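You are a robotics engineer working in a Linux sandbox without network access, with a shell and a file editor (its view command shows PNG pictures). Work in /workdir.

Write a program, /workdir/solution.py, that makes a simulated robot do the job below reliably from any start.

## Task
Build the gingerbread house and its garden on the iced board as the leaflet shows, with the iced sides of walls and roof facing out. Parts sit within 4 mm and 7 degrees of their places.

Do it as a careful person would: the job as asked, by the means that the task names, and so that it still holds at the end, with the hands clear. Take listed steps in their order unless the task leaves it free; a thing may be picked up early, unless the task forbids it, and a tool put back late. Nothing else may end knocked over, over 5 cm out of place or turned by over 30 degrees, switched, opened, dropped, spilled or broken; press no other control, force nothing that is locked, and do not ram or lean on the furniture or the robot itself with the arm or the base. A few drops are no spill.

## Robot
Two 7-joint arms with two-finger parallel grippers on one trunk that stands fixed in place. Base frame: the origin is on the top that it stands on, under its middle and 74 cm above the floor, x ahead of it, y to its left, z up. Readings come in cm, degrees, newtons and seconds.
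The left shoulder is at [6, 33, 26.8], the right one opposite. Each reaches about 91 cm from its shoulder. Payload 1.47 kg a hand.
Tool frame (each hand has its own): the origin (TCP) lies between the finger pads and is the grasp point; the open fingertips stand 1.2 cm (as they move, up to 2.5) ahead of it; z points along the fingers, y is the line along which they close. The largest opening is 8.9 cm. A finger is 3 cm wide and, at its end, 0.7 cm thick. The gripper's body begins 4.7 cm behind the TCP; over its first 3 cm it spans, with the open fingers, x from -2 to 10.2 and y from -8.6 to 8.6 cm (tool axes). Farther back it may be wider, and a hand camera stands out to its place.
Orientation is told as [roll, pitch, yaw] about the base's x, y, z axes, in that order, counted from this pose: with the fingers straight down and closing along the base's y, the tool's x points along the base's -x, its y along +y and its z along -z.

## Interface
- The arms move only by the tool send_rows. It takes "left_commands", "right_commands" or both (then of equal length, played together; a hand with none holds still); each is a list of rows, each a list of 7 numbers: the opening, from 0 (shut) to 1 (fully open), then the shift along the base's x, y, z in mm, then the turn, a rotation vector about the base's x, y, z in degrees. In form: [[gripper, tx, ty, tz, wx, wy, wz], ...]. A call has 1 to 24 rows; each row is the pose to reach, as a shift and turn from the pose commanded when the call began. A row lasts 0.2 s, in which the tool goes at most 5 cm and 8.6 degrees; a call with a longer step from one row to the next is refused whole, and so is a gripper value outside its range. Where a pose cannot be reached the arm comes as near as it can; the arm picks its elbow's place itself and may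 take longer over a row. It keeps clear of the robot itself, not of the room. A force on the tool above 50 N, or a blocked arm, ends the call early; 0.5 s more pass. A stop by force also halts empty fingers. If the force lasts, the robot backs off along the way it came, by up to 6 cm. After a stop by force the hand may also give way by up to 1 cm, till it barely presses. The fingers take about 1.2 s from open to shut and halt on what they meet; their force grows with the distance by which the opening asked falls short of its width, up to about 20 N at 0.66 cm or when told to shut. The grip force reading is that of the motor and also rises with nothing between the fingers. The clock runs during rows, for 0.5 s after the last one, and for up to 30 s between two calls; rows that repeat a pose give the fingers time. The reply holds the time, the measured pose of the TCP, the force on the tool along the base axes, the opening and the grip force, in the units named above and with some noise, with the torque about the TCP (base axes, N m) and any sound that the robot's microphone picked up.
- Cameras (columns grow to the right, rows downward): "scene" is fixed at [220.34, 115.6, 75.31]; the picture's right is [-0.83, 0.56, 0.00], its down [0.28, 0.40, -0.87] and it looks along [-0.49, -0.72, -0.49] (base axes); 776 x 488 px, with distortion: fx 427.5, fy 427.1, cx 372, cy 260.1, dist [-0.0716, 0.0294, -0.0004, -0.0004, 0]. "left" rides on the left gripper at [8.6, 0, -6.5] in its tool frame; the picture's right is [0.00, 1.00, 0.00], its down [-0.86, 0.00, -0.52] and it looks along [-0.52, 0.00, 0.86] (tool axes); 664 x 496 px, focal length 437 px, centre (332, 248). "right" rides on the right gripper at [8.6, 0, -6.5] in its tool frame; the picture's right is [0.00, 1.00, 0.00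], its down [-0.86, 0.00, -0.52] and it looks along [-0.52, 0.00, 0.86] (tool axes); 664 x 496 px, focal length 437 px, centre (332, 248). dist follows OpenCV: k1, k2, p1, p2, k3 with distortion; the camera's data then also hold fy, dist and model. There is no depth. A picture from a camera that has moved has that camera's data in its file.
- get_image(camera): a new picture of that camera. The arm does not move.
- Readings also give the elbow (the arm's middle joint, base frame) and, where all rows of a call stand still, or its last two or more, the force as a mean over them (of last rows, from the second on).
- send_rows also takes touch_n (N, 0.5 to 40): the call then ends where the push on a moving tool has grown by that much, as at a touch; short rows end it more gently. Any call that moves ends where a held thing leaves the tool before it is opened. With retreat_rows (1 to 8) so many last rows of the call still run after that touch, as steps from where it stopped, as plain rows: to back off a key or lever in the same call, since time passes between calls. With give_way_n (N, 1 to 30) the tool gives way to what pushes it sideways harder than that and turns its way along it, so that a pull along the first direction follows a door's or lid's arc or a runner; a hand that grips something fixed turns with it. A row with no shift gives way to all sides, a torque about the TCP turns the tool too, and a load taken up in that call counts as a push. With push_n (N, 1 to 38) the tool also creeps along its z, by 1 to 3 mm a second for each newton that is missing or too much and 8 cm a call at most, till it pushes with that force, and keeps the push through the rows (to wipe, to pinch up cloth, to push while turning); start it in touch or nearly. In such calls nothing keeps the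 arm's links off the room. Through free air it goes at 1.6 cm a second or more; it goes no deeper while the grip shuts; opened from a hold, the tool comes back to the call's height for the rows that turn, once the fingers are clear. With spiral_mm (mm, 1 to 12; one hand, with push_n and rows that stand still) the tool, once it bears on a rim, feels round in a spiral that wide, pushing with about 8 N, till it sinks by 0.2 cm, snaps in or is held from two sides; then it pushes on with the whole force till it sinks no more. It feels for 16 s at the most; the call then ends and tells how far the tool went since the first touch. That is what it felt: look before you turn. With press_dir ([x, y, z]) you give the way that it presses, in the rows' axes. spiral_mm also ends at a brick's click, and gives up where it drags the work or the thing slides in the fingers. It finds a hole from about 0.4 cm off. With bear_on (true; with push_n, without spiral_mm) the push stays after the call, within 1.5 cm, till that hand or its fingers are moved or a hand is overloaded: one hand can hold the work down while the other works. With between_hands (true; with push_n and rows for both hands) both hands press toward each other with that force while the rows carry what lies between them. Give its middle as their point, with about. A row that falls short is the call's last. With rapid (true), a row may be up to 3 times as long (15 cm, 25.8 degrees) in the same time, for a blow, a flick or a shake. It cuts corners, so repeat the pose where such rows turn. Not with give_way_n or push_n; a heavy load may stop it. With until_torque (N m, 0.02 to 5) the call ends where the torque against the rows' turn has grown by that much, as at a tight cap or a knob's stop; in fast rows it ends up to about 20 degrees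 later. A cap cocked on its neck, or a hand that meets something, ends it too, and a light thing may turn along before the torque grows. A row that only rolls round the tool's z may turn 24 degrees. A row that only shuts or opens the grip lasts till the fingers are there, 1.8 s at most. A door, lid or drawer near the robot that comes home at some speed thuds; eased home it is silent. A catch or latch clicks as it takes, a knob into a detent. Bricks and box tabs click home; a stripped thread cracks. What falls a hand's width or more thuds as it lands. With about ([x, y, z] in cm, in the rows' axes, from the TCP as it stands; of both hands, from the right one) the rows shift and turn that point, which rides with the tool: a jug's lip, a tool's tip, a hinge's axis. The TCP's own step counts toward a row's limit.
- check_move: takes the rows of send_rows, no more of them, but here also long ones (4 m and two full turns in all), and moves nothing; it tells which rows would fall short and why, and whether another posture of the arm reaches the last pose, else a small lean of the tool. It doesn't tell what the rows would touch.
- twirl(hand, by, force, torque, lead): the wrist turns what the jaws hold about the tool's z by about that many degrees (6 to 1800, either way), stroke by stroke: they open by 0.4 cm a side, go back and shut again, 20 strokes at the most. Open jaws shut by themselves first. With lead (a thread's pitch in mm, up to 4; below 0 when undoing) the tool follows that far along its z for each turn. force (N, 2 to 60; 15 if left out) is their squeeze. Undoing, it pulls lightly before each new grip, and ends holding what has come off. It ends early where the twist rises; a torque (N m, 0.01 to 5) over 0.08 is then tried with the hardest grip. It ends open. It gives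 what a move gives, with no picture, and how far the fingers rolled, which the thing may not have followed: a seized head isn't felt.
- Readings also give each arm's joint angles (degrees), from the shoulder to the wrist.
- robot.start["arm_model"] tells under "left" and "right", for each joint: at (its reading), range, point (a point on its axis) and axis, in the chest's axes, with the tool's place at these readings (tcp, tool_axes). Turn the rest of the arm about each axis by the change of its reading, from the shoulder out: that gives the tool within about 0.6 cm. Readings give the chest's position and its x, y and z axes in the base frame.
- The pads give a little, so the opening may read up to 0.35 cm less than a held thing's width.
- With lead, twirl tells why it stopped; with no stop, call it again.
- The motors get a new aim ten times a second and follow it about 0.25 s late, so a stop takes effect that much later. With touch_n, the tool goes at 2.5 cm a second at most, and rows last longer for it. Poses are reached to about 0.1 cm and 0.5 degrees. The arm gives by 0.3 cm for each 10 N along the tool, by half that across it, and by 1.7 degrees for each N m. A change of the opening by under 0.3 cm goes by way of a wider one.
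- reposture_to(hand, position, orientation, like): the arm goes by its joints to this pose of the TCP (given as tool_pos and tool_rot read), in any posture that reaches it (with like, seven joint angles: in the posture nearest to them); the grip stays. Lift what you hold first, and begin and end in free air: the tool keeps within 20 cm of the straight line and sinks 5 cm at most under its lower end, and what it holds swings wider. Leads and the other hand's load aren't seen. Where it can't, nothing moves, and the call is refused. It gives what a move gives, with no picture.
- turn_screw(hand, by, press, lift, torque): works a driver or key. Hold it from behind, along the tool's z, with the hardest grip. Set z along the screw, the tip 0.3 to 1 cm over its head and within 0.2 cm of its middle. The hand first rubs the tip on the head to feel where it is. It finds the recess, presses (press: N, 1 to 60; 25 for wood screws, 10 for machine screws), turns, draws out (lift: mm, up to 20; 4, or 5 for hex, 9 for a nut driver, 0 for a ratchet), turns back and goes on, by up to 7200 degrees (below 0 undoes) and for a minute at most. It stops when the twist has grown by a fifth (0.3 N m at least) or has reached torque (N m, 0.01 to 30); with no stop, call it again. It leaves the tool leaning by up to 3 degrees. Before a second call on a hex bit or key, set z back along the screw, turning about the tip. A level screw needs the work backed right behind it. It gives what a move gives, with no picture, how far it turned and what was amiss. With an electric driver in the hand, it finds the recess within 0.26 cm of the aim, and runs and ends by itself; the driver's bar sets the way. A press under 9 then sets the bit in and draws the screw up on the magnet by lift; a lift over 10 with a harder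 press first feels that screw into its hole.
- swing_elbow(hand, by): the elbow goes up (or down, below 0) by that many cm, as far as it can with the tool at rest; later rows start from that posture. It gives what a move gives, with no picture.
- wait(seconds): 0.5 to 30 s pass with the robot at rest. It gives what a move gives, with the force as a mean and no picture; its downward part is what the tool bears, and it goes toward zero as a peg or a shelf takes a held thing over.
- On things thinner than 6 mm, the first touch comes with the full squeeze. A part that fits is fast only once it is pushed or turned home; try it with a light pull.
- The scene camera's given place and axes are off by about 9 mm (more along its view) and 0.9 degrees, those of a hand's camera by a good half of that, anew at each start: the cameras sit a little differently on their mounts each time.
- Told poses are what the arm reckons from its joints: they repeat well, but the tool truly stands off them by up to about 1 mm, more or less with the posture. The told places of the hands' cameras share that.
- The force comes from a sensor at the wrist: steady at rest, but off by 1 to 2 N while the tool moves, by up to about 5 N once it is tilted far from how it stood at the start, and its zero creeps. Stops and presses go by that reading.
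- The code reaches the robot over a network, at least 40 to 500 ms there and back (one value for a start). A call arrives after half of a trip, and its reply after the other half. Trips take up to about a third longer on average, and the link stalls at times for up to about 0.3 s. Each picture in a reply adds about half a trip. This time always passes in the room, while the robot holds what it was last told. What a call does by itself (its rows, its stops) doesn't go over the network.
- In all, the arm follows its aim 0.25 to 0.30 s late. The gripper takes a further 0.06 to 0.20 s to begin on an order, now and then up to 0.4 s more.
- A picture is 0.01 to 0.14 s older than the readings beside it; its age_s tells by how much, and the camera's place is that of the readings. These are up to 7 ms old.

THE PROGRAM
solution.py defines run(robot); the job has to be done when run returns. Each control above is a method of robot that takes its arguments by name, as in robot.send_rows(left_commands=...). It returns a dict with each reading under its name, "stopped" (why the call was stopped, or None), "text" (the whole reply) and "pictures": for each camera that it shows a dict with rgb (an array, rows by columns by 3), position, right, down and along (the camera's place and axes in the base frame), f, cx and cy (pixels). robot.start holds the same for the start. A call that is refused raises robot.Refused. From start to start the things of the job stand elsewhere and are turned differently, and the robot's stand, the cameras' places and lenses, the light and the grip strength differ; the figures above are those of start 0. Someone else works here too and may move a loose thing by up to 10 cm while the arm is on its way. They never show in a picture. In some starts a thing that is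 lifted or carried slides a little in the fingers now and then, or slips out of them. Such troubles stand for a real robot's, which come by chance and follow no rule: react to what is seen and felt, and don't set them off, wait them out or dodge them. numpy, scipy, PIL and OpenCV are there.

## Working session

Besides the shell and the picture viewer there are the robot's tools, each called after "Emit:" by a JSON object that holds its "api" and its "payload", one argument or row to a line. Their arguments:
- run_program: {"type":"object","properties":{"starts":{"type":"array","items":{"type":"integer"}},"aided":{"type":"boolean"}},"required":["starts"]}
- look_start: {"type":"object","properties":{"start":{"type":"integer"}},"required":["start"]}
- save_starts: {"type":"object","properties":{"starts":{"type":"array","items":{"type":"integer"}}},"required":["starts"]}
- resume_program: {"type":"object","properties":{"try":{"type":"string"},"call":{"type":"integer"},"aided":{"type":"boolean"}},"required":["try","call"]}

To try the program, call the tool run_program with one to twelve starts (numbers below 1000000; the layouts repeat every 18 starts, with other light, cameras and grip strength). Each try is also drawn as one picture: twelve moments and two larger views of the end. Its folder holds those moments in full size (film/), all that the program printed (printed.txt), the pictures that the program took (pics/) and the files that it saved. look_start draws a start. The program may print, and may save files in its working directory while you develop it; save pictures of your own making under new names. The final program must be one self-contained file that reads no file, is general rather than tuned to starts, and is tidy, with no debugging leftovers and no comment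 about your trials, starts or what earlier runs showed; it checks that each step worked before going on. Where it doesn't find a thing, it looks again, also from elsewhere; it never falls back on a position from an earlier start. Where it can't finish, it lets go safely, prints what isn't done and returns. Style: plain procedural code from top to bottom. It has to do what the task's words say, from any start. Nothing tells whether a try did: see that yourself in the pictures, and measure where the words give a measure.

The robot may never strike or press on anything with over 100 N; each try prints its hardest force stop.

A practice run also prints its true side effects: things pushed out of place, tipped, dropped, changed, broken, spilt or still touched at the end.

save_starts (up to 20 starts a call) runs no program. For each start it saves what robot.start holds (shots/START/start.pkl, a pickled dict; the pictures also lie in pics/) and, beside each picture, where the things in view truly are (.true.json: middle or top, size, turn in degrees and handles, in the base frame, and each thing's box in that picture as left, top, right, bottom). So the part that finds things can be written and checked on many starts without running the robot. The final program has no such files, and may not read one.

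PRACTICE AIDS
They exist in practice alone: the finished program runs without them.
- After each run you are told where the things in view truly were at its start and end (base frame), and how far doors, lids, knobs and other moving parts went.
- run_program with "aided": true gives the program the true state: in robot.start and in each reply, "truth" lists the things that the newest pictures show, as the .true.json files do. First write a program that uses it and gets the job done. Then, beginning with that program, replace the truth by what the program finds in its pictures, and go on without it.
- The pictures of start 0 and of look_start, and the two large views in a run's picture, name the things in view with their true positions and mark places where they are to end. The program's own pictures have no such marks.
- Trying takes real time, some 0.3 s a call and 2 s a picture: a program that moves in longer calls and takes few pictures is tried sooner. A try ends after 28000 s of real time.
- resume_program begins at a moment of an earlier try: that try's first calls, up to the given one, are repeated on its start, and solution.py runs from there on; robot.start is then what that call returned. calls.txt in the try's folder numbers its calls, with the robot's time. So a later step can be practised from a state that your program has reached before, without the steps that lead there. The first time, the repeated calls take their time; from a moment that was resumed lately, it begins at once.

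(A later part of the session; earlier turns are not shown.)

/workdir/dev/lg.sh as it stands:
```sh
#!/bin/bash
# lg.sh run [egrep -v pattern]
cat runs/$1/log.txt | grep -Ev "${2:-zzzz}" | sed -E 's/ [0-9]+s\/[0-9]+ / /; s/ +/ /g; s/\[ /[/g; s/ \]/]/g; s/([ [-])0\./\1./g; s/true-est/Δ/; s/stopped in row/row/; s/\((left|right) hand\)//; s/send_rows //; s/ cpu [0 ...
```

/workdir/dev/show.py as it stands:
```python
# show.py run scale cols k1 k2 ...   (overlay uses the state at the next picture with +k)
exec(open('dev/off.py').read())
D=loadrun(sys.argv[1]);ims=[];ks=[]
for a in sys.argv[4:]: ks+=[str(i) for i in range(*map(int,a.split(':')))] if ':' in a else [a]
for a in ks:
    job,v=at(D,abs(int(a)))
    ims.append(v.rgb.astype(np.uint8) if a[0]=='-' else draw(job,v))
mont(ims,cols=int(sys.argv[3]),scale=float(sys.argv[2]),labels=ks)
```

```bash
cd /workdir && dev/lg.sh 028_start3 "fit_deck|locate" | awk '/pin_down|find|chimney/' | head -40; echo ------; dev/lg.sh 028_start6 "fit_deck|locate" | awk '/window True/{exit} {print}' | tail -60 | head -48
```

```text
[49 p18] agree settle chimney [17 18] 191/218
[49 p18] fit settle chimney [17 18] 182/217 [-. -. .01 .02 .01 .19] Δ [.01 -.01 -.01] y-177 t88
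[49 p18] agree settle chimney [17 18] 167/217
[49 p18] pin_down chimney True [43.99 45.71 1.31] [. 1. .] Δ [.01 -.01 -.01] y-177 t88
[53 p20] pin_down cane True [40.57 50.74 .49] [-. 1. .] Δ [.03 -.04 .01] y56 t90
[59 p22] pin_down cane True [26.99 30.27 .51] [-. 1. .] Δ [-.09 -.07 -.01] y26 t90
[380 p89] next_move ===== chimney NONE
[384 p91] agree settle chimney [90 91] 184/197
[384 p91] fit settle chimney [90 91] 182/198 [-. -. -.01 .04 . -.07] Δ [.01 .04 .01] y-177 t88
[384 p91] agree settle chimney [90 91] 168/198
[384 p91] pin_down chimney True [43.99 45.66 1.29] [-. 1. .] Δ [.01 .04 .01] y-177 t88
[384 p91] find_again chimney True Δ [.01 .04 .01] y-177 t88
[384 p91] next_move ===== chimney NONE
[384 p91] FILL chimney False
------
[36 p13] calibrate left True [.08 .87 -1.04 .06 .55 -.5] Δ [-.08 -.01 .] y80 t0
[44 p16] calibrate right True [.2 -.54 .42 .04 -.53 .67] Δ [-.16 -.01 .] y80 t0
[44 p16] fit survey house rack [0 1 2 3 4 5 6 7 8 9 10] 2138/2547 [.9 -.28 -.01 -.01 -. -2.62] 
[44 p16] fit survey garden rack [0 1 2 3 4 5 6 7 8 9 10] 1174/1263 [.01 -.25 .05 -. -. -1.99] 
[49 p18] agree settle chimney [17 18] 85/179
[49 p18] fit settle chimney [17 18] 80/176 [.01 .01 . . . -.17] Δ [-.02 .03 .05] y-122 t0
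[49 p18] agree settle chimney [17 18] 65/176
[49 p18] pin_down chimney False [55.02 27.17 3.85] [-. . 1.] Δ [-.02 .03 .05] y-122 t0
[69 p27] agree settle chimney [26 27] 70/153
[69 p27] fit settle chimney [26 27] 66/153 [.01 .02 . -.01 . -.13] Δ [-.02 .01 .05] y-122 t0
[69 p27] agree settle chimney [26 27] 54/153
[69 p27] pin_down chimney False [55.02 27.19 3.85] [. . 1.] Δ [-.02 .01 .05] y-122 t0
[87 p35] agree settle chimney [34 35] 92/182
[87 p35] fit settle chimney [34 35] 89/180 [-. -. . .01 -. -.04] Δ [-.02 .06 .05] y-122 t0
[87 p35] agree settle chimney [34 35] 79/180
[87 p35] pin_down chimney False [55.02 27.14 3.85] [. . 1.] Δ [-.02 .06 .05] y-122 t0
[91 p37] agree settle chimney [36 37] 15/107
[91 p37] fit settle chimney [36 37] 15/128 [-.24 -.49 -. . . -6.02] Δ [1.24 -3.39 1.85] y-122 t0
[91 p37] agree settle chimney [36 37] 14/128
[91 p37] agree settle chimney [36 37] 16/128
[91 p37] pin_down chimney False [53.76 30.59 2.05] [. . 1.] Δ [1.24 -3.39 1.85] y-122 t0
[91 p37] find chimney LOST
[95 p39] agree settle cane [38 39] 138/225
[95 p39] fit settle cane [38 39] 134/234 [-.04 -. .03 -. -.01 .3] Δ [.57 -.67 -.01] y-144 t90
[95 p39] agree settle cane [38 39] 123/234
[95 p39] agree settle cane [38 39] 143/234
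[95 p39] pin_down cane True [32.93 57.37 .51] [-. 1. -.] Δ [.57 -.67 -.01] y-144 t90
[99 p41] agree settle cane [40 41] 192/196
[99 p41] fit settle cane [40 41] 171/187 [-.01 -. .01 .01 -.01 -.11] Δ [.07 .05 .01] y143 t90
[99 p41] agree settle cane [40 41] 155/187
[99 p41] agree settle cane [40 41] 179/187
[99 p41] pin_down cane True [31.33 62.55 .49] [. 1. .] Δ [.07 .05 .01] y143 t90
[99 p41] next_move ===== gable with the window gable with the window left w .70 .00 .00 .70 gap 2.10 2.10 hover 2.20
[102 p42] agree still_there back gable [42] 270/272
[107 p42] line_up [1.39 -3.17]
[112 p42] grip True calls 5 .72 .64 2.60
[113 p42] take True 2.40 Δ [-.04 .01 .02] y94 t0
[118 p44] hold [44 43] 89/164 111/164 [-.02 .05 .52] Δ [.08 .04 .09] y-100 t0
[122 p44] line_up [2.67 .25]
[123 p44] stop left [46.73 21.58 10.97] [-.5 -.5 -.4] .72 2.60 row 16 
[123 p44] push_home True [.04 -.01 -.06]
[125 p46] hold [45 46] 135/164 78/99 [.03 . .16] Δ [. .06 .1] y-100 t1
[131 p48] put True Δ [.05 .09 .02] y-100 t0
[131 p48] fit seen_at back gable [47 48] 321/371 [.01 .05 -.07 .16 .25 .27] Δ [.04 .04 .1] y-100 t0
[131 p48] sits_right True Δ [.05 .09 .02] y-100 t0
```

```bash
cd /workdir && dev/lg.sh 028_start6 "fit_deck|locate|settle" | awk '/FILL right roof/{f=1;next} f{print} /FILL chimney/{exit}' | head -30; echo -----; dev/lg.sh 028_start8 "fit_deck|locate|settle" | awk '/FILL right tree tip/{f=1;next} f{print} /FILL right candy/{exit}' | head -70; grep -E "REFUSED|posture off|FAILED|NO VIEW|stop reposture" runs/028_start8/log.txt | cut -c1-200 | head -20
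```

```text
[340 p90] look_at NO VIEW left [40. 30. -47.95]
[341 p90] look_at NO VIEW right [40. 30. -47.95]
[341 p90] look_at NO VIEW left [40. 30. -47.95]
[341 p90] pin_down chimney False [40. 30. -47.95] [. . 1.] Δ [15.1 -2.2 51.85] y-128 t0
[346 p92] posture off left 19.80
[347 p93] pin_down chimney False [52.83 30.81 3.26] [-.37 .19 .91] Δ [2.27 -3.01 .64] y-128 t0
[367 p102] pin_down chimney False [55.15 27.77 3.86] [. -. 1.] Δ [-.05 .03 .04] y-128 t0
[385 p110] pin_down chimney False [55.18 27.75 3.86] [-. -. 1.] Δ [-.08 .05 .04] y-128 t0
[389 p112] pin_down chimney False [55. 28.55 3.85] [. . 1.] Δ [.1 -.75 .05] y-128 t0
[389 p112] find chimney LOST
[389 p112] find_again chimney False Δ [15.1 -2.2 51.85] y-128 t0
[389 p112] next_move ===== chimney NONE
[389 p112] look_at NO VIEW left [40. 30. -47.95]
[390 p112] look_at NO VIEW right [40. 30. -47.95]
[390 p112] look_at NO VIEW left [40. 30. -47.95]
[390 p112] pin_down chimney False [40. 30. -47.95] [. . 1.] Δ [15.1 -2.2 51.85] y-128 t0
[396 p115] pin_down chimney False [55. 28.57 3.85] [-. . 1.] Δ [.1 -.77 .05] y-128 t0
[416 p124] pin_down chimney False [55.17 27.76 3.86] [-. -. 1.] Δ [-.07 .04 .04] y-128 t0
[434 p132] pin_down chimney False [55.17 27.75 3.86] [-. -. 1.] Δ [-.07 .05 .04] y-128 t0
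[434 p132] find chimney LOST
[434 p132] find_again chimney False Δ [15.1 -2.2 51.85] y-128 t0
[434 p132] next_move ===== chimney NONE
[434 p132] FILL chimney False
-----
[500 p109] next_move ===== left candy cane garden rack0 left w .96 .50 2.05 7.22 gap 2.36 1.46 hover 1
[505 p110] fit still_there cane [110] 102/120 [.02 .01 -. -. -. .17] Δ [.04 .05 .] y-126 t90
[509 p111] agree reach_round cane [111] 79/89
[512 p111] grip True calls 3 .96 .51 16.00
[513 p111] take True 15.40 Δ [.02 .09 -.03] y-126 t90
[514 p111] REFUSED reposture_to it found no way there; nothing moved
[515 p111] REFUSED reposture_to it found no way there; nothing moved
[518 p111] REFUSED reposture_to it found no way there; nothing moved
[519 p111] REFUSED reposture_to it found no way there; nothing moved
[524 p113] hold [113 112] 23/37 32/52 [-.03 .03 .34] Δ [.03 -.05 .05] y90 t90
[530 p113] line_up [4.9 1.16]
[531 p113] stop left [13.6 21.28 4.36] [-1.5 .9 1.1] .96 15.70 row 5 
[531 p113] push_home True [.07 .03 .01]
[533 p115] hold [114 115] 23/37 36/57 [.09 .01 -.13] Δ [.1 -.11 .04] y90 t90
[539 p117] put True Δ [.24 -.02 .06] y90 t90
[539 p117] next_move ===== left candy cane garden rack1.2 left w .96 .60 2.14 3.49 gap 1.46 2.36 hover 2.20
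[542 p118] fit still_there cane [118] 85/102 [-.03 .04 -. -. . -.33] Δ [.25 -.08 .06] y90 t90
[546 p119] agree reach_round cane [119] 55/85
[549 p119] grip True calls 3 .96 .51 19.00
[550 p119] take True 18.90 Δ [.2 -.11 .11] y90 t90
[551 p119] REFUSED reposture_to it found no way there; nothing moved
[556 p121] hold [121 120] 74/94 62/92 [.06 .02 .31] Δ [.14 .01 .12] y-105 t0
[560 p121] line_up [.42 2.31]
[561 p121] stop left [11.54 16.24 6.76] [-1.6 1.2 -.1] .96 18.90 row 7 
[561 p121] push_home False [-.02 .01 .98]
[564 p123] hold [122 123] 77/94 61/92 [-.01 . .09] Δ [.09 .12 .14] y-106 t0
[572 p123] line_up [1.51 1.06]
[573 p123] stop left [11.51 16.24 6.84] [-1.2 1.5 .0] .96 19.10 row 7 
[573 p123] push_home False [-.02 -.02 1.02]
[576 p125] hold [124 125] 76/93 61/94 [-.01 .04 .06] Δ [.1 .12 .14] y-105 t1
[579 p125] line_up [1.42 2.22]
[580 p125] stop left [11.61 16.31 6.81] [-1.5 1.3 -.2] .96 18.60 row 7 
[580 p125] push_home False [.02 . .98]
[583 p127] hold [126 127] 76/93 61/94 [.03 .05 .5] Δ [.18 .12 .21] y-106 t1
[589 p127] line_up [1.38 4.01]
[590 p127] stop left [11.63 16.1 6.93] [-1.4 1.2 .5] .96 19.30 row 6 
[590 p127] push_home False [.04 -.08 1.09]
[593 p129] hold [128 129] 77/93 57/89 [. -.02 -.17] Δ [.15 .08 .13] y-106 t0
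[602 p129] line_up [-3.03 2.66]
[603 p129] stop left [11.63 16.28 6.74] [-1.7 1.6 -.1] .96 18.70 row 8 
[603 p129] push_home False [-.04 .07 .92]
[606 p131] hold [130 131] 75/92 59/93 [.03 .03 .37] Δ [.09 .05 .19] y-106 t1
[616 p131] line_up [-7.69 -2.88]
[617 p131] stop left [11.5 16.21 6.82] [-1.3 1.4 -.1] .96 18.60 row 7 
[617 p131] push_home False [-.04 -.01 1.]
[620 p133] hold [132 133] 77/93 64/94 [. -.03 -.02] Δ [.11 .08 .1] y-106 t1
[629 p133] line_up [4.33 5.19]
[630 p133] stop left [11.71 16.34 6.88] [-1.6 1.0 .0] .96 19.40 row 7 
[630 p133] push_home False [.02 .06 1.07]
[633 p135] hold [134 135] 76/93 64/93 [-.01 -.03 .01] Δ [.1 .03 .12] y-106 t1
[637 p135] line_up [2.33 -2.76]
[638 p135] stop left [11.47 16.23 6.87] [-1.5 1.5 -.2] .96 18.80 row 6 
[638 p135] push_home False [. .02 1.06]
[641 p137] hold [136 137] 75/92 54/92 [-.06 .01 -.36] Δ [.11 .07 .15] y-106 t1
[646 p137] line_up [-1.92 2.92]
[647 p137] stop left [11.65 16.16 6.93] [-1.4 1.0 .4] .96 18.70 row 6 
[647 p137] push_home False [.04 .03 1.07]
[650 p139] hold [138 139] 74/92 59/92 [.05 -.01 .05] Δ [.09 .04 .13] y-106 t0
[659 p139] line_up [3.43 5.48]
[660 p139] stop left [11.55 16.31 6.76] [-1.5 1.3 -.2] .96 18.90 row 7 
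[660 p139] push_home False [.01 .02 .96]
[663 p141] hold [140 141] 73/94 57/91 [-.03 -.03 -.33] Δ [.16 .09 .18] y-106 t0
[667 p141] line_up [1.07 2.03]
[668 p141] stop left [11.6 16.35 6.8] [-1.6 1.1 .1] .96 18.80 row 8 
[668 p141] push_home False [-.01 .01 1.]
[671 p143] hold [142 143] 76/94 62/93 [.01 .01 .14] Δ [.09 .11 .13] y-105 t0
[674 p143] line_up [.03 -2.74]
[675 p143] stop left [11.54 16.08 6.92] [-1.3 1.0 .6] .96 18.70 row 6 
[675 p143] push_home False [.02 -.03 1.1]
[678 p145] hold [144 145] 77/94 58/92 [.04 -.01 -.03] Δ [.08 .02 .11] y-106 t1
[309 495s/744 p73] travel FAILED left [-28.  -31.9  -7.  119.5  -3.5  92.3  55.9] [ 39.01 -54.26 -40.   116.58 -33.1  107.14  92.  ]
[309 495s/745 p73] travel FAILED left [-28.  -31.9  -7.  119.5  -3.5  92.3  55.9] [ 39.03 -54.29 -40.01 116.58 -33.12 107.16 -88.  ]
[437 677s/1024 p96]     posture off right 17.77
[483 745s/1105 p103] travel FAILED left [-28.  -32.   -6.9 119.7  -3.6  92.   56.1] [  73.17  -60.09    0.08  170.29  -33.98   53.07 -110.  ]
[514 827s/1312 p111] REFUSED reposture_to it found no way there; nothing moved
[515 827s/1312 p111] REFUSED reposture_to it found no way there; nothing moved
[518 830s/1317 p111] REFUSED reposture_to it found no way there; nothing moved
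[519 830s/1317 p111] REFUSED reposture_to it found no way there; nothing moved
[551 887s/1405 p119] REFUSED reposture_to it found no way there; nothing moved
[698 1044s/1666 p149] REFUSED reposture_to it found no way there; nothing moved
[701 1060s/1687 p149]     stop reposture_to right [16.07, -8.72, 33.37] [0.7, -0.1, 2.1] 2.00 0.10 stopped (right hand): the arm was blocked (upper arm on something outside) 
[701 1060s/1687 p149]     posture off right 17.00
[701 1060s/1687 p149] travel FAILED right [ 55.1 -62.5   5.9 150.3  10.4  72.3 149. ] [ 62.7  -68.93  14.83 161.21  19.49  63.77 166.  ]
[733 1112s/1760 p157] REFUSED reposture_to it found no way there; nothing moved
[771 1170s/1853 p167] travel FAILED left [ 64.7 -35.3  22.7 159.7   5.5  74.7 -27.7] [51.22 56.09  2.38 45.72  0.06 93.08  8.  ]
[859 1338s/2233 p197] look_at NO VIEW left [ 41.01  30.   -45.95] cpu 3.5
[859 1338s/2234 p197] look_at NO VIEW right [ 41.01  30.   -45.95]
[859 1338s/2238 p197] look_at NO VIEW left [ 41.01  30.   -45.95] cpu 3.8
[859 1338s/2239 p197] look_at NO VIEW right [ 41.01  30.   -45.95]
[886 1386s/2313 p208] travel FAILED left [ 97.1 -51.4  10.  169.6   3.8  67.1 -38.7] [ 68.01 -46.64  10.36 167.19  10.16  66.16  10.  ]
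```

```bash
cd /workdir && dev/lg.sh 028_start8 "fit_deck|locate|settle|line_up|stop left|NO VIEW" | awk '/^\[678 /{f=1;next} f{print} /FILL right candy/{exit}' | head -70; dev/lg.sh 028_start8 | grep -E "fit_deck garden" | sed -n 12,20p; python3 dev/show.py 028_start8 1 2 122 123 148 150
```

```text
[684 p145] stop left [11.7 16.24 6.94] [-1.3 1.0 .7] .96 19.40 row 6 
[684 p145] push_home False [. .02 1.15]
[687 p147] hold [146 147] 74/94 67/93 [-.08 .01 -.12] Δ [.15 . .13] y-106 t0
[693 p147] stop left [11.45 16.23 6.87] [-1.4 1.4 .3] .96 18.80 row 6 
[693 p147] push_home False [-. -.05 1.04]
[697 p149] put False Δ [.08 .04 .15] y-106 t0
[697 p149] next_move ===== None garden rack0 left w .96 .00 1.39 2.84 gap None 1.46 hover 1
[698 p149] REFUSED reposture_to it found no way there; nothing moved
[701 p149] stop reposture_to right [16.07 -8.72 33.37] [.7 -.1 2.1] 2.00 .10 stopped : the arm was blocked (upper arm on something outside) 
[701 p149] posture off right 17.00
[701 p149] travel FAILED right [55.1 -62.5 5.9 150.3 10.4 72.3 149.] [62.7 -68.93 14.83 161.21 19.49 63.77 166.]
[705 p151] hold [151 150] 31/92 36/54 [-.03 -.09 -.27] Δ [.09 -.18 .03] y45 t90
[713 p151] stop left [14.49 20.68 4.77] [-1.4 1.1 .0] .96 18.40 row 5 
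[713 p151] push_home True [-.05 . .06]
[715 p153] hold [152 153] 35/80 30/52 [-.05 -.03 -.16] Δ [.07 -.17 -.01] y45 t90
[721 p155] put True Δ [.04 -.15 .05] y45 t90
[721 p155] next_move ===== left candy cane garden rack1.2 left w .96 1.10 3.52 4.88 gap 1.46 2.36 hover 2.20
[724 p156] fit still_there cane [156] 94/112 [-.1 -.03 -. -. -. -.48] Δ [.09 -.18 .05] y45 t90
[728 p157] agree reach_round cane [157] 65/92
[731 p157] grip True calls 3 .96 .51 17.50
[732 p157] take True 17.80 Δ [.08 -.14 -.03] y45 t90
[733 p157] REFUSED reposture_to it found no way there; nothing moved
[738 p159] hold [159 158] 78/99 62/93 [.1 -.01 .21] Δ [.04 .04 .12] y-105 t1
[742 p159] stop left [11.55 16.39 5.52] [-1.3 1.2 -.1] .96 18.20 row 7 
[742 p159] push_home False [-.03 .1 1.]
[745 p161] hold [160 161] 76/99 61/88 [. -.07 -.15] Δ [.06 .1 .13] y-105 t0
[751 p161] stop left [11.47 16.3 4.78] [-1.0 1.1 -.1] .96 17.40 row 14 
[752 p161] stop left [11.51 16.28 4.46] [-.9 1.3 .6] .96 17.50 row 5 
[752 p161] push_home True [-.02 -.02 -.03]
[754 p163] hold [162 163] 75/93 51/61 [.03 .09 -.04] Δ [.12 .04 .14] y-105 t1
[760 p165] put True Δ [-.01 -.3 -.02] y-105 t7
[760 p165] next_move ===== left candy cane left candy cane left w .96 .50 .50 3.02 gap 2.36 2.36 hover 2.20
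[763 p166] fit still_there cane [166] 92/101 [-.01 -.36 -.14 6.97 -.15 -1.16] Δ [.02 .06 .08] y-105 t7
[767 p167] agree reach_round cane [167] 57/118
[770 p167] grip True calls 3 .96 .51 18.40
[771 p167] take True 18.80 Δ [.04 .01 .06] y-106 t7
[771 p167] travel FAILED left [64.7 -35.3 22.7 159.7 5.5 74.7 -27.7] [51.22 56.09 2.38 45.72 .06 93.08 8.]
[771 p167] put False Δ [.04 .01 .06] y-106 t7
[771 p167] next_move ===== None garden rack1.2 left w .96 .00 .00 1.46 gap None 2.36 hover 2.20
[775 p169] hold [169 168] 29/52 42/51 [. -.06 .04] Δ [.05 .1 -.02] y-75 t0
[782 p169] stop left [9.4 16.06 8.41] [-1.2 1.3 .6] .96 18.90 row 16 
[782 p169] push_home True [.07 .03 .02]
[784 p171] hold [170 171] 12/37 18/31 [.01 .01 .45] Δ [-.03 .07 .04] y-75 t0
[790 p173] put True Δ [.13 -.21 -.05] y-75 t6
[790 p173] next_move ===== left candy cane left candy cane right w .96 1.00 1.00 3.52 gap 2.36 2.36 hover 2.20
[794 p174] fit still_there cane [174] 75/108 [.08 -.21 -.09 4.09 1.5 .51] Δ [.02 -. .07] y-75 t6
[798 p175] agree reach_round cane [175] 13/123
[798 p175] reach_round False Δ [.02 -. .07] y-75 t6
[800 p175] take False .10 Δ [.02 -. .07] y-75 t6
[812 p179] pin_down cane False [9.44 15.7 4.64] [-.09 -.02 1.] Δ [.06 .1 -.04] y-75 t6
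[835 p189] pin_down cane False [5.3 28.83 -.63] [.51 -.6 .62] Δ [4.2 -13.03 5.23] y-75 t6
[842 p191] pin_down cane False [9.04 17.43 4.05] [. . -1.] Δ [.46 -1.63 .55] y-75 t6
[858 p197] find cane LOST
[858 p197] find_again cane False Δ [-4.71 -10.4 46.45] y-147 t90
[858 p197] next_move ===== left candy cane NONE
[859 p197] pin_down cane False [41.01 30. -45.95] [. . 1.] Δ [-4.71 -10.4 46.45] y-147 t90
[881 p207] pin_down cane False [6.95 28.79 .55] [.92 -.4 -.04] Δ [2.55 -12.99 4.05] y-75 t6
[886 p208] travel FAILED left [97.1 -51.4 10. 169.6 3.8 67.1 -38.7] [68.01 -46.64 10.36 167.19 10.16 66.16 10.]
[891 p209] pin_down cane False [6.98 17.98 -.31] [.26 .81 .52] Δ [2.52 -2.18 4.91] y-75 t6
[904 p215] find cane LOST
[904 p215] find_again cane False Δ [-4.71 -10.4 46.45] y-147 t90
[904 p215] next_move ===== left candy cane NONE
[904 p215] FILL left candy cane False
[905 p215] pin_down cane False [41.01 30. -45.95] [. . 1.] Δ [-4.71 -10.4 46.45] y-147 t90
[927 p225] pin_down cane False [5.57 28.15 .48] [.42 -.75 .51] Δ [3.93 -12.35 4.12] y-75 t6
[932 p226] travel FAILED left [97.1 -51. 9. 169.3 2.9 67.1 -38.7] [68.14 -45.96 9.53 166.76 9.39 65.93 10.]
[937 p227] pin_down cane False [7.56 17.99 -.28] [.24 .85 .47] Δ [1.94 -2.19 4.88] y-75 t6
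[950 p233] find cane LOST
[950 p233] find_again cane False Δ [-4.71 -10.4 46.45] y-147 t90
[950 p233] next_move ===== right candy cane NONE
[556 p121] fit fit_deck garden rack [120] 93/94 [.07 .09 .01 -. . .08] 
[564 p123] fit fit_deck garden rack [122] 13/13 [.02 -.02 -. -. -. -.] 
[564 p123] fit fit_deck garden rack [123] 92/94 [.06 .1 .01 -. . .09] 
[576 p125] fit fit_deck garden rack [124] 12/12 [-.02 .02 . . . .01] 
[576 p125] fit fit_deck garden rack [125] 91/94 [.08 .08 . -. . .07] 
[583 p127] fit fit_deck garden rack [126] 13/13 [-. . . -. . -.] 
[583 p127] fit fit_deck garden rack [127] 92/94 [.08 .08 . -. . .07] 
[593 p129] fit fit_deck garden rack [128] 13/13 [.01 -.01 -. . -. .01] 
[593 p129] fit fit_deck garden rack [129] 92/94 [.07 .09 . -. . .06] 
```

View /workdir/v/m.png

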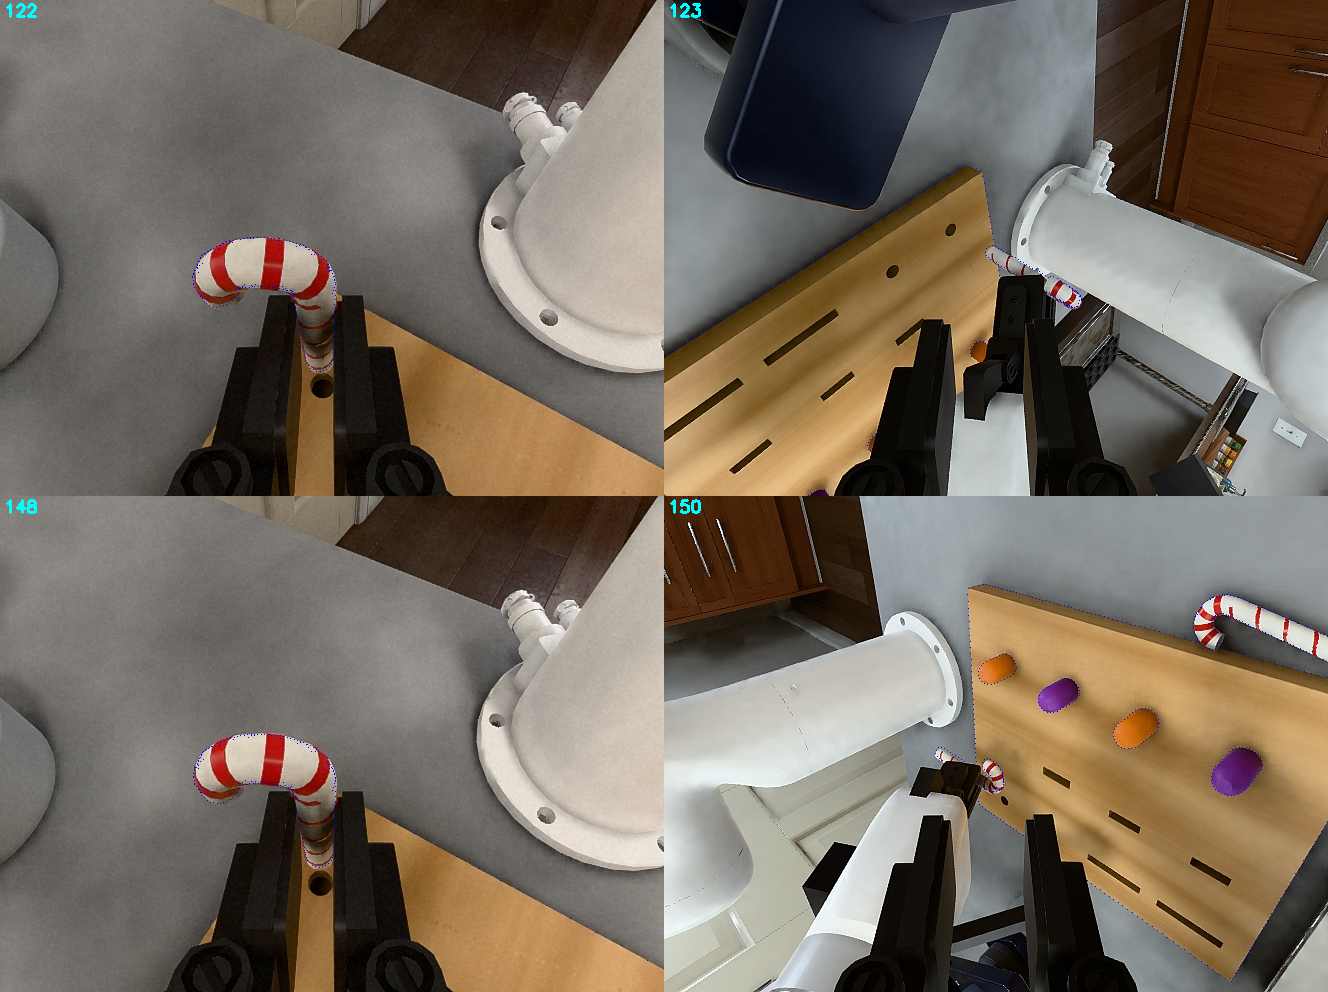

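View /workdir/runs/028_start8/film.png

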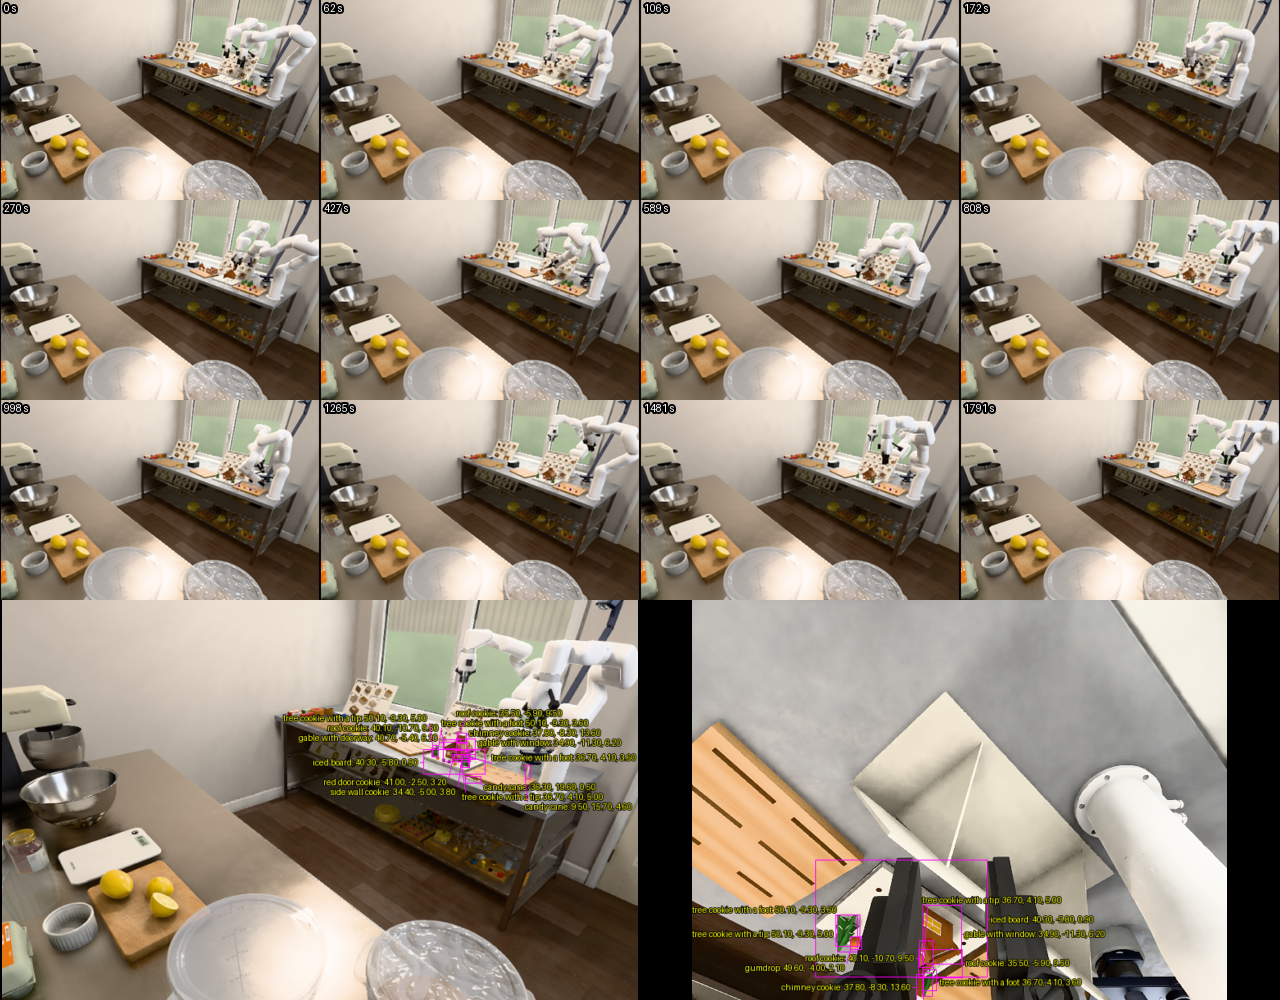

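```bash
cd /workdir && cat src/c_vision.py
```

```text
# ---------------------------------------------------------------- pictures

@lru_cache(maxsize=None)
def hand_shape(gap):
    return shape(dark=finger_pieces(gap) + HAND_BODY[:2])


def take_picture(job, arm):
    picture = job.robot.get_image(camera=arm.hand)["pictures"][arm.hand]
    told = told_camera(picture)
    hands = [SimpleNamespace(shape=hand_shape(round(one.gap, 1)), base=None, local=where(one)) for one in job.arms]
    view = SimpleNamespace(arm=arm, told=told, eye=told @ arm.mount_error, hands=hands,
                           rgb=np.asarray(picture["rgb"], np.uint8), focal=picture["f"],
                           centre=np.array([picture["cx"], picture["cy"]]) - 0.5)
    note_background(job, view)
    return view


def note_background(job, view):
    """Marks where a view shows known things, and where these are white."""
    view.covered, view.maps = silhouettes(view, job.things, 4), {}
    view.whites = silhouettes(view, [thing for thing in job.things if thing.kind in ("board", "leaflet")], 2)


def project(view, points, eye=None):
    """The pixels at which points of the base frame show."""
    eye = view.eye if eye is None else eye
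    seen = (points - eye[:3, 3]) @ eye[:3, :3]
    return seen[..., :2] / np.maximum(seen[..., 2:], 0.5) * view.focal + view.centre


def on_plane(view, pixel, height):
    ray = view.eye[:3, :3] @ np.r_[(pixel - view.centre) / view.focal, 1]
    return view.eye[:3, 3] + ray * (height - view.eye[2, 3]) / min(ray[2], -0.05)


def sample(image, pixels):
    """The values of an image at a grid of pixels; zero outside."""
    return cv2.remap(image, np.asarray(pixels, np.float32), None, cv2.INTER_LINEAR)


def in_picture(view, pixels, margin=0):
    return ((pixels >= margin) & (pixels <= np.array(view.rgb.shape[1::-1]) - 1 - margin)).all(-1)


def blur(image, sigma):
    return cv2.GaussianBlur(image, (0, 0), sigma)


def morph(image, operation, size, outline=cv2.MORPH_RECT):
    return cv2.morphologyEx(image, operation, cv2.getStructuringElement(outline, (int(size) | 1,) * 2))


def bridged(image, length):
    """A map from 0 to 1 with the straight gaps up to a length filled."""
    image, half, results = morph(np.uint8(255 * image), cv2.MORPH_DILATE, 3), int(length / 2), []
    for end in np.round(ring(half, count=24)[:12, :2]).astype(int):
        line = cv2.line(np.zeros((2 * half + 1,) * 2, np.uint8), (half + end).tolist(), (half - end).tolist(), 1)
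        results.append(cv2.morphologyEx(image, cv2.MORPH_CLOSE, line | line[::-1, ::-1]))
    return np.max(results, 0) / 255


def ramp(values, zero, one):
    return np.clip((values - zero) / (one - zero), 0, 1)


def silhouettes(view, things, widened=0):
    """A mask of the pixels that the things cover."""
    mask = np.zeros(view.rgb.shape[:2], np.uint8)
    for thing in things:
        for piece in thing.shape.pieces:
            corners = carry(where(thing), piece.corners)
            if ((corners - view.eye[:3, 3]) @ view.eye[:3, 2]).min() > 1:
                cv2.fillConvexPoly(mask, cv2.convexHull(project(view, corners).round().astype(np.int32)), 1)
    return morph(mask, cv2.MORPH_DILATE, 2 * widened) > 0


def hidden(eye, points, things, margin=0.0):
    """Which points can't be seen from the eye because one of the things is in the way."""
    result = np.zeros(len(points), bool)
    for thing in things:
        to_thing = inverse(where(thing))
        starts, end = carry(to_thing, points), point_of(to_thing, eye[:3, 3])
        for piece in thing.shape.pieces:
            outside = starts @ piece.planes[:, :3].T + piece.planes[:, 3] - margin
            rate = (end - starts) @ piece.planes[:, :3].T + 1e-9
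            enters = np.where(rate < 0, -outside / rate, 0).max(1)
            leaves = np.where(rate > 0, -outside / rate, 1).min(1)
            result |= np.maximum(enters, 0.005) < leaves
    return result


def table_light(light, bare, size):
    """How light the bare table is round each pixel."""
    level = np.median(light[bare]) if bare.mean() > 0.01 else 5.1
    bare, window = np.float32(bare & (light > level - 0.25)), (int(size), int(size))
    return level + cv2.blur(np.minimum(light - level, 0.2) * bare, window) / (cv2.blur(bare, window) + 0.05)


def colour_map(view, colour):
    """For each pixel, from 0 to 1, how much it looks like one of the kit's colours."""
    if not view.maps:
        red, green, blue = np.moveaxis(np.log(blur(np.float32(view.rgb), 0.8) + 8), 2, 0)
        light = (red + green + blue) / 3
        grey = (np.abs(red - green) < 0.15) & (np.abs(green - blue) < 0.15) & (light > 4.6)
        cast = [np.median(tint[grey]) if grey.mean() > 0.03 else 0 for tint in (red - green, green - blue)]
        reddish, yellowish = red - green - cast[0], green - blue - cast[1]
        plain, lit = ramp(np.hypot(reddish, yellowish), 0.35, 0.15), ramp(np.maximum(red, green), 3.4, 3.8)
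        per_cm = view.focal * -min(view.eye[2, 2], -0.5) / max(view.eye[2, 3] - 2, 12)
        bright = ramp(light - table_light(light, grey & ~view.covered, 9 * per_cm), 0.08, 0.22) * plain
        bright[view.whites] *= 0.3
        doubtful = plain * np.where(view.whites, 0.85, 0.4)
        stripes = ramp(reddish - 2 * np.abs(yellowish), 0.04, 0.16) * ramp(red, 4.6, 5.0)
        redder, yellower = (tint - morph(tint, cv2.MORPH_OPEN, 7) for tint in (reddish, yellowish))
        spiral = ramp(redder - 1.5 * yellower, 0.03, 0.09) * ramp(red, 4.4, 4.7) * (yellowish < 0.25)
        paper = morph(blue, cv2.MORPH_CLOSE, 5 * per_cm)
        baked = ramp(reddish + 0.15 * (red - 5), 0.35, 0.47) * ramp(yellowish - 0.4 * reddish, 0.0, 0.15)
        maps = dict(
            brown=baked * ramp(reddish, 0.95, 0.75), orange=baked * ramp(red, 4.5, 4.8),
            white=np.maximum(bright, doubtful * ramp(light, 4.5, 4.8)),
            wood=ramp(np.abs(reddish) + np.abs(yellowish), 0.2, 0.55) * lit,
            green=ramp(-reddish, 0.05, 0.35) * lit,
            red=ramp(reddish - 0.5 * np.abs(yellowish), 0.2, 0.4) * ramp(yellowish, -0.3, -0.1) * ramp(red, 3.9, 4.3),
            purple=ramp(-yellowish, 0.0, 0.4) * ramp(reddish, 0.1, 0.3) * lit,
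            stripes=stripes, ink=ramp(paper - blue, 0.3, 1.1) * ramp(paper, 4.7, 5.1),
            candy=np.max([bright, morph(stripes, cv2.MORPH_CLOSE, 0.5 * per_cm),
                          bridged(spiral, 2.2 * per_cm) * np.maximum(doubtful, spiral)], 0))
        view.maps = {name: np.uint8(255 * image + 0.5) for name, image in maps.items()}
    return np.float32(view.maps[colour]) / 255


# ---------------------------------------------------------------- fitting shapes to pictures

def edges_near(view, points, normals, inside, reach):
    """Looks along each normal for the place where the map `inside` falls off.

    Gives a mask of the points for which there is one, and the pixels of the edges.
    """
    steps = np.arange(-reach - 3, reach + 3.01, 0.5)
    start, rows = project(view, points), np.arange(len(points))
    lines = start[:, None] + normals[:, None] * steps[:, None]
    values = cv2.blur(sample(inside, lines), (3, 1))
    fall = values[:, :-12] + values[:, 3:-9] - values[:, 9:-3] - values[:, 12:]
    rough = np.argmax(fall * (1 - 0.5 * (steps[6:-6] / reach) ** 2), axis=1)
    shades = cv2.GaussianBlur(sample(np.float32(view.rgb), lines), (9, 1), 1.5)
    change = np.linalg.norm(np.gradient(shades, axis=1), axis=2)
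    peak = rough + 2 + np.argmax(change[rows[:, None], rough[:, None] + np.arange(2, 11)], axis=1)
    before, at, after = (change[rows, peak + k] for k in (-1, 0, 1))
    fine = steps[peak] + np.clip(0.25 * (after - before) / np.maximum(2 * at - before - after, 1e-3), -0.5, 0.5)
    found = (fall[rows, rough] > 0.6) & in_picture(view, lines).all(1)
    return found, start + normals * fine[:, None]


def outline(view, form, frame, spacing):
    """Points of a shape on its outline in a view, with outward normals in the picture and colours."""
    points, normals, colours = [np.zeros((0, 3))], [np.zeros((0, 2))], []
    for piece in form.pieces:
        pixels = project(view, carry(frame, piece.corners))
        order = cv2.convexHull(pixels.astype(np.float32), returnPoints=False)[:, 0]
        order = np.r_[order, order[0]]
        sides = np.diff(pixels[order], axis=0)
        way = np.r_[0, np.cumsum(np.linalg.norm(sides, axis=1))]
        marks = np.arange(1, way[-1], max(spacing, way[-1] / 250))
        points.append(np.transpose([np.interp(marks, way, column) for column in piece.corners[order].T]))
        normals.append(unit(sides[np.searchsorted(way, marks) - 1][:, ::-1] * (1, -1)))
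        colours += [piece.colour] * len(marks)
    points, normals = np.vstack(points), np.vstack(normals)
    beside = carry(frame, points) + 0.1 * normals @ view.eye[:3, :2].T
    beyond = beside + 20 * unit(beside - view.eye[:3, 3])
    colours, free = np.array(colours), ~hidden(view.eye, beside, [SimpleNamespace(shape=form, base=None, local=frame)])
    for colour in set(colours):
        alike = SimpleNamespace(pieces=[piece for piece in form.pieces if piece.colour == colour])
        free &= (colours != colour) | ~hidden(view.eye, beyond, [SimpleNamespace(shape=alike, base=None, local=frame)])
    return points[free], normals[free], colours[free]


def rims():
    """Points on the rims of the board's slots and holes, with their outward directions."""
    points, outward = [], []
    for x, y, diameter in HOLES:
        points += list(ring(diameter / 2, DECK, 16) + (x, y, 0))
        outward += list(ring(1, count=16))
    for (x, y, *size), (across, along), side in product(SLOTS, ((X, Y), (Y, X)), (-1, 1)):
        half = np.r_[size, 0] / 2
        for way in np.linspace(0.22 - half @ along, half @ along - 0.22, int(3 + 2 * half @ along)):
            points.append((x, y, DECK) + side * across * half + way * along)
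            outward.append(side * across)
    return np.array(points), np.array(outward)


RIMS = rims()


def lookalikes(job, thing):
    """The things against which a baked part has no outline, among them the insides of the board's slots."""
    baked = [one for one in job.things if one.shape.pieces[0].colour in ("brown", "orange")]
    if all(one is not thing for one in baked):
        return []
    return [one for one in baked if one is not thing] + [SimpleNamespace(shape=CUTS, base=job.board, local=np.eye(4))]


def edge_marks(job, view, thing, reach):
    """The edges of a thing that a view shows near where its record has them.

    A close view counts as if it were taken from farther away, as the camera's place is not exact.
    """
    frame = where(thing)
    zoom = np.clip(24 / np.linalg.norm(middle_of(thing) - view.eye[:3, 3]), 1, 2.5)
    if thing.kind == "board":
        points, outward = RIMS
        along = project(view, carry(frame, points + 0.01 * np.cross(outward, Z))) - project(view, carry(frame, points))
        normals, colours, zoom = unit(along[:, ::-1] * (1, -1)), np.full(len(points), "ink"), 1
    else:
        points, normals, colours = outline(view, thing.shape, frame, 3.5 * zoom)
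    placed, reach = carry(frame, points), round(reach * zoom)
    visible = in_picture(view, project(view, placed), reach + 3)
    column, row = (project(view, placed) + 3 * normals)[visible].round().astype(int).T
    visible[visible] = ~silhouettes(view, lookalikes(job, thing), 3)[row, column]
    visible[visible] = ~hidden(view.eye, placed[visible], things_but(job, thing), 0.12)
    visible[visible] = ~hidden(view.eye, placed[visible], view.hands, 0.12)
    found, pixels = np.zeros(len(points), bool), np.zeros((len(points), 2))
    for colour in set(colours[visible]):
        these = visible & (colours == colour)
        found[these], pixels[these] = edges_near(view, placed[these], normals[these], colour_map(view, colour), reach)
    return SimpleNamespace(view=view, points=placed[found], pixels=pixels[found], normals=normals[found] / zoom,
                           sought=visible.sum())


def misses(marks, motion=np.eye(4), eye=None):
    """By how many pixels the model's edges, after a motion, lie outside the ones that were seen."""
    return ((project(marks.view, carry(motion, marks.points), eye) - marks.pixels) * marks.normals).sum(1)


def agreement(job, views, things, within=1.8):
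    """How many of the edge points in sight lie where the records have them, out of how many, and their share."""
    seen = [edge_marks(job, view, thing, within + 1.2) for view in views for thing in things]
    count = sum((1 / (1 + (misses(marks) / within) ** 4)).sum() for marks in seen)
    sought = sum(marks.sought for marks in seen)
    return SimpleNamespace(count=count, sought=sought, share=count / max(sought, 15))


def fit(job, views, thing, leeway, reaches=(8, 5, 3), riders=(), axes=np.eye(3), pivot=None):
    """Moves the record of a thing onto its edges in the views, and tells how well they agree.

    The leeway is how far it may be off along and about the given axes. Riders move with it.
    Each view may show it a little fatter or thinner than it is.
    """
    start, pivot = where(thing), thing.shape.middle if pivot is None else pivot

    def moved(x):
        change = x[:6] * leeway
        return nudged(start, np.r_[axes @ change[:3], axes @ change[3:]], pivot)

    def residuals(x, seen, undo):
        motion = moved(x) @ undo
        return np.concatenate([misses(marks, motion) + 0.4 * x[6 + k] for k, marks in seen])

    x = np.zeros(6 + len(views))
    for reach in reaches:
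        seen = [(k, edge_marks(job, view, one, reach)) for k, view in enumerate(views) for one in (thing, *riders)]
        x = solve(residuals, x, reach / 4, seen, inverse(where(thing)))
        note_pose(thing, moved(x), thing.base)
    return agreement(job, views, (thing, *riders))


def solve(residuals, x, scale, *arguments):
    """Least squares that discounts outliers and holds each unknown to about one unit."""
    for _ in range(6):
        now = residuals(x, *arguments)
        slopes = np.transpose([(residuals(x + 1e-3 * step, *arguments) - now) / 1e-3 for step in np.eye(len(x))])
        weighted = slopes.T / (scale ** 2 + now ** 2)
        x = x - np.linalg.solve(weighted @ slopes + np.eye(len(x)), weighted @ now + x)
    return x


def evidence(job, views, part):
    """For each view and colour of a part: from -1 to 1, how much each pixel speaks for the part being there."""
    maps = []
    for view in views:
        others = [thing for thing in things_but(job, part) if thing.kind not in DECKS]
        free = ~silhouettes(view, others + lookalikes(job, part) + view.hands, 3)
        for colour in sorted(set(part.shape.facets.colours)):
            filled = morph(colour_map(view, colour), cv2.MORPH_CLOSE, 5)
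            maps.append((view, colour, np.float32((2 * filled - 1) * free)))
    return maps


def likeness(maps, form, frames):
    """For many poses of a shape: how much of its colours the views show where it would be."""
    facet, scores = form.facets, 0.0
    for view, colour, image in maps:
        these = facet.colours == colour
        points = carry(frames, facet.points[these])
        normals = facet.normals[these] @ np.swapaxes(frames[:, :3, :3], 1, 2)
        facing = np.maximum((unit(view.eye[:3, 3] - points) * normals).sum(2), 0)
        scores += (sample(image, project(view, points)) * facing).sum(1)
    return 4 * scores / len(facet.points) / len(maps) * len(set(facet.colours))


def search(maps, form, guesses, leeway, axes=np.eye(3), keep=4):
    """The likeliest poses of a shape, best first, by refining the best guesses in ever smaller steps."""
    guesses, random, found = np.array(guesses), np.random.default_rng(0), []
    scores = np.concatenate([likeness(maps, form, some) for some in np.array_split(guesses, len(guesses) // 300 + 1)])
    for _ in range(min(keep, len(guesses))):
        best = guesses[np.argmax(scores)]
        scores[(guesses[:, :3, :3] * best[:3, :3]).sum((1, 2)) > 2.6] -= 1
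        for scale in 0.8 ** np.arange(12):
            changes = random.normal(size=(50, 6)) * leeway * scale
            changes[0] = 0
            changes = np.c_[changes[:, :3] @ axes.T, changes[:, 3:] @ axes.T]
            tried = likeness(maps, form, nudged(best, changes, form.middle))
            best = nudged(best, changes[np.argsort(-tried)[:4]].mean(0), form.middle)
        found.append((likeness(maps, form, best[None])[0], best))
    return sorted(found, key=lambda entry: -entry[0])


def calibrate(job, arm, views):
    """Finds how a hand's camera really sits, from views of the board with the wrist turned."""
    start_board, start_error = where(job.board), arm.mount_error

    def unpack(x):
        return (nudged(start_board, x[:6] * (1, 1, 0.01, 0.02, 0.02, 3)),
                start_error @ nudged(np.eye(4), x[6:12] * (0.5, 0.5, 0.5, 1, 1, 1)))

    def residuals(x, seen, undo):
        board, error = unpack(x)
        return np.concatenate([misses(marks, board @ back, marks.view.told @ error) + 0.3 * x[12]
                               for marks, back in zip(seen, undo)])

    seen, undo = [], []
    for view in views:
        job.board.local = locate([view], board_pattern(), start_board)[1]
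        if fit(job, [view], job.board, (1, 1, 0.5, 1, 1, 3), (6, 4, 3)).share > 0.5:
            seen.append(edge_marks(job, view, job.board, 3))
            undo.append(inverse(job.board.local))
    job.board.local = start_board
    if len(seen) < 3:
        return False
    x = np.zeros(13)
    for scale in (10, 1):
        x = solve(residuals, x, scale, seen, undo)
    job.board.local, arm.mount_error = unpack(x)
    return np.median(np.abs(residuals(x, seen, undo))) < 0.7


# ---------------------------------------------------------------- finding the large things

PLAN_CORNER, PLAN_SIZE, PLAN_SCALE = np.array([-20, -100]), (120, 200), 2.5


def plan_view(views, colour, height):
    """A colour's map as seen from straight above at a height: rows along x, columns along y."""
    cells = np.indices((np.array(PLAN_SIZE) * PLAN_SCALE).astype(int)).transpose(1, 2, 0) / PLAN_SCALE + PLAN_CORNER
    points = np.dstack([cells, np.full(cells.shape[:2], height)])
    total, weight = 0.0, 1e-3
    for view in views:
        pixels, free = project(view, points), np.float32(~silhouettes(view, view.hands, 25))
        total = total + sample(blur(colour_map(view, colour), 1.5) * free, pixels)
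        weight = weight + sample(free, pixels)
    return total / weight


def locate(views, pattern, near=None):
    """The score and the pose on the table at which a pattern matches the views best.

    A pattern is a list of layers: a colour, a height, spots that have the colour, spots that don't.
    """
    plans = [blur(plan_view(views, colour, height), 0.8) for colour, height, _, _ in pattern]
    radius = int(max(np.linalg.norm(np.r_[have, lack], axis=1).max() for _, _, have, lack in pattern) * PLAN_SCALE) + 2
    yaws = np.arange(0, 360, 4) if near is None else angle_about(Z, X, near[:3, 0]) + np.arange(-4, 5, 2)
    best = (-np.inf, None)
    for yaw in yaws:
        score = 0.0
        for plan, (_, _, have, lack) in zip(plans, pattern):
            kernel = np.zeros((2 * radius + 1,) * 2, np.float32)
            for spots, sign in ((have, 1), (lack, -1)):
                cells = np.round(spots @ spin(Z, yaw)[:2, :2].T * PLAN_SCALE).astype(int) + radius
                np.add.at(kernel, tuple(cells.T), sign / len(spots) / len(pattern))
            score = score + cv2.filter2D(plan, -1, kernel, borderType=cv2.BORDER_CONSTANT)
        if score.max() > best[0]:
            cell = np.array(np.unravel_index(score.argmax(), score.shape))
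            best = (score.max(), shift(*(cell / PLAN_SCALE + PLAN_CORNER)) @ turn(Z, yaw))
    return best


def patch(x, y, width, depth, spacing=0.4):
    return np.array(list(product(np.linspace(x - width / 2, x + width / 2, int(width / spacing) + 2),
                                 np.linspace(y - depth / 2, y + depth / 2, int(depth / spacing) + 2))))


def surround(x, y, width, depth, by):
    spots = patch(0, 0, width + 2 * by, depth + 2 * by)
    return spots[(np.abs(spots) > (width / 2, depth / 2)).any(1)] + (x, y)


def board_pattern():
    cuts = SLOTS + [(x, y, 0.85 * diameter, 0.85 * diameter) for x, y, diameter in HOLES]
    return [("ink", DECK, np.vstack([patch(x, y, w - 0.3, d - 0.3) for x, y, w, d in cuts]),
             np.vstack([surround(x, y, w + 1, d + 1, 1.2) for x, y, w, d in cuts]))]


def rack_pattern(kind):
    width, depth, _ = SHAPES[kind].high - SHAPES[kind].low
    packed = [(SHAPES[part], x, y) for part, x, y, _ in PACKED[kind]]
    layers = [("wood", DECK, surround(0, 0, width - 6, depth - 6, 2.7), surround(0, 0, width + 1, depth + 1, 1.5))]
    for colour in sorted({form.pieces[0].colour for form, _, _ in packed} & {"brown", "green", "purple"}):
        cuts = [(x, y, form.high[0], form.high[1]) for form, x, y in packed if form.pieces[0].colour == colour]
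        layers.append((colour, 3.2, np.vstack([patch(*cut) for cut in cuts]), patch(0, 0, width, depth, 1.0)))
    return layers


def leaflet_pattern():
    """The title and the rows of drawings, by their height on the sheet, their middles and their width."""
    rows = [(4.5, (-16.2, -2.5, 11.9), 2.5), (13.5, (-16, 0, 8.2, 16.2), 2.0), (22, (-7.3, 0.3, 8, 16), 2.0),
            (28.4, (-14, -6, 2, 7), 6.0)]
    layers = []
    for height, middles, width in rows:
        _, y, z = point_of(LEAFLET_SHEET, (0, 0, height))
        blanks = (14, 17, 19) if height > 27 else (-10, 5.5, 18.5) if height < 9 else (-20.3, -12, -4, 4, 12)
        layers.append(("ink", z, np.vstack([patch(x, y, width, 0.5) for x in middles]),
                       np.vstack([patch(x, y, 0.8, 1.0) for x in blanks])))
    return layers


PATTERNS = {"leaflet": (leaflet_pattern(), 0.3), "board": (board_pattern(), 0.2),
            "house rack": (rack_pattern("house rack"), 0.45), "garden rack": (rack_pattern("garden rack"), 0.5)}
```

```bash
cd /workdir && python3 dev/show.py 028_start6 .66 3 17 18 38 && cp v/m.png v/m1.png && python3 dev/show.py 028_start8 .66 3 175 178 179 && python3 -c "
import cv2,numpy as np
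cv2.imwrite('v/m.png',np.vstack([cv2.imread('v/m1.png'),cv2.imread('v/m.png')]))"; cat dev/t15.py
```

```text
# replay pin_down calls of a run
exec(open('dev/off.py').read())
import re
NAMES={'chimney':'chimney cookie','cane':'candy cane'}
for r in sys.argv[1:]:
    D=loadrun(r);n=0
    for l in open(f'runs/{r}/log.txt'):
        m=re.search(r' p(\d+)\] pin_down (cane|chimney) (\w+)',l)
        if not m: continue
        n+=1
        if n>4: break
        k=int(m[1]);job,v=at(D,k);_,u=at(D,k-1)
        c=on_plane(v,v.centre,1);[(setattr(w,'eye',w.told@w.arm.mount_error)) for w in (u,v)]
        p=min([t for t in job.things if t.kind==m[2]],key=lambda t:np.linalg.norm(middle_of(t)-c))
        t=time.time();ok=pin_down(job,[u,v],p);a=agreement(job,[u,v],[p]);lk=likeness(evidence(job,[u,v],p),p.shape,where(p)[None])[0]
        T=[x for x in v.truth if x['name']==NAMES[m[2]]]
        d=min([np.array(x['centre'])-middle_of(p) for x in T],key=np.linalg.norm) if T else None
        print(r[-2:],k,m[2],m[3][0],ok,f'{a.share:.2f} {lk:.2f}',d,where(p)[2,:3],round(time.time()-t))
```

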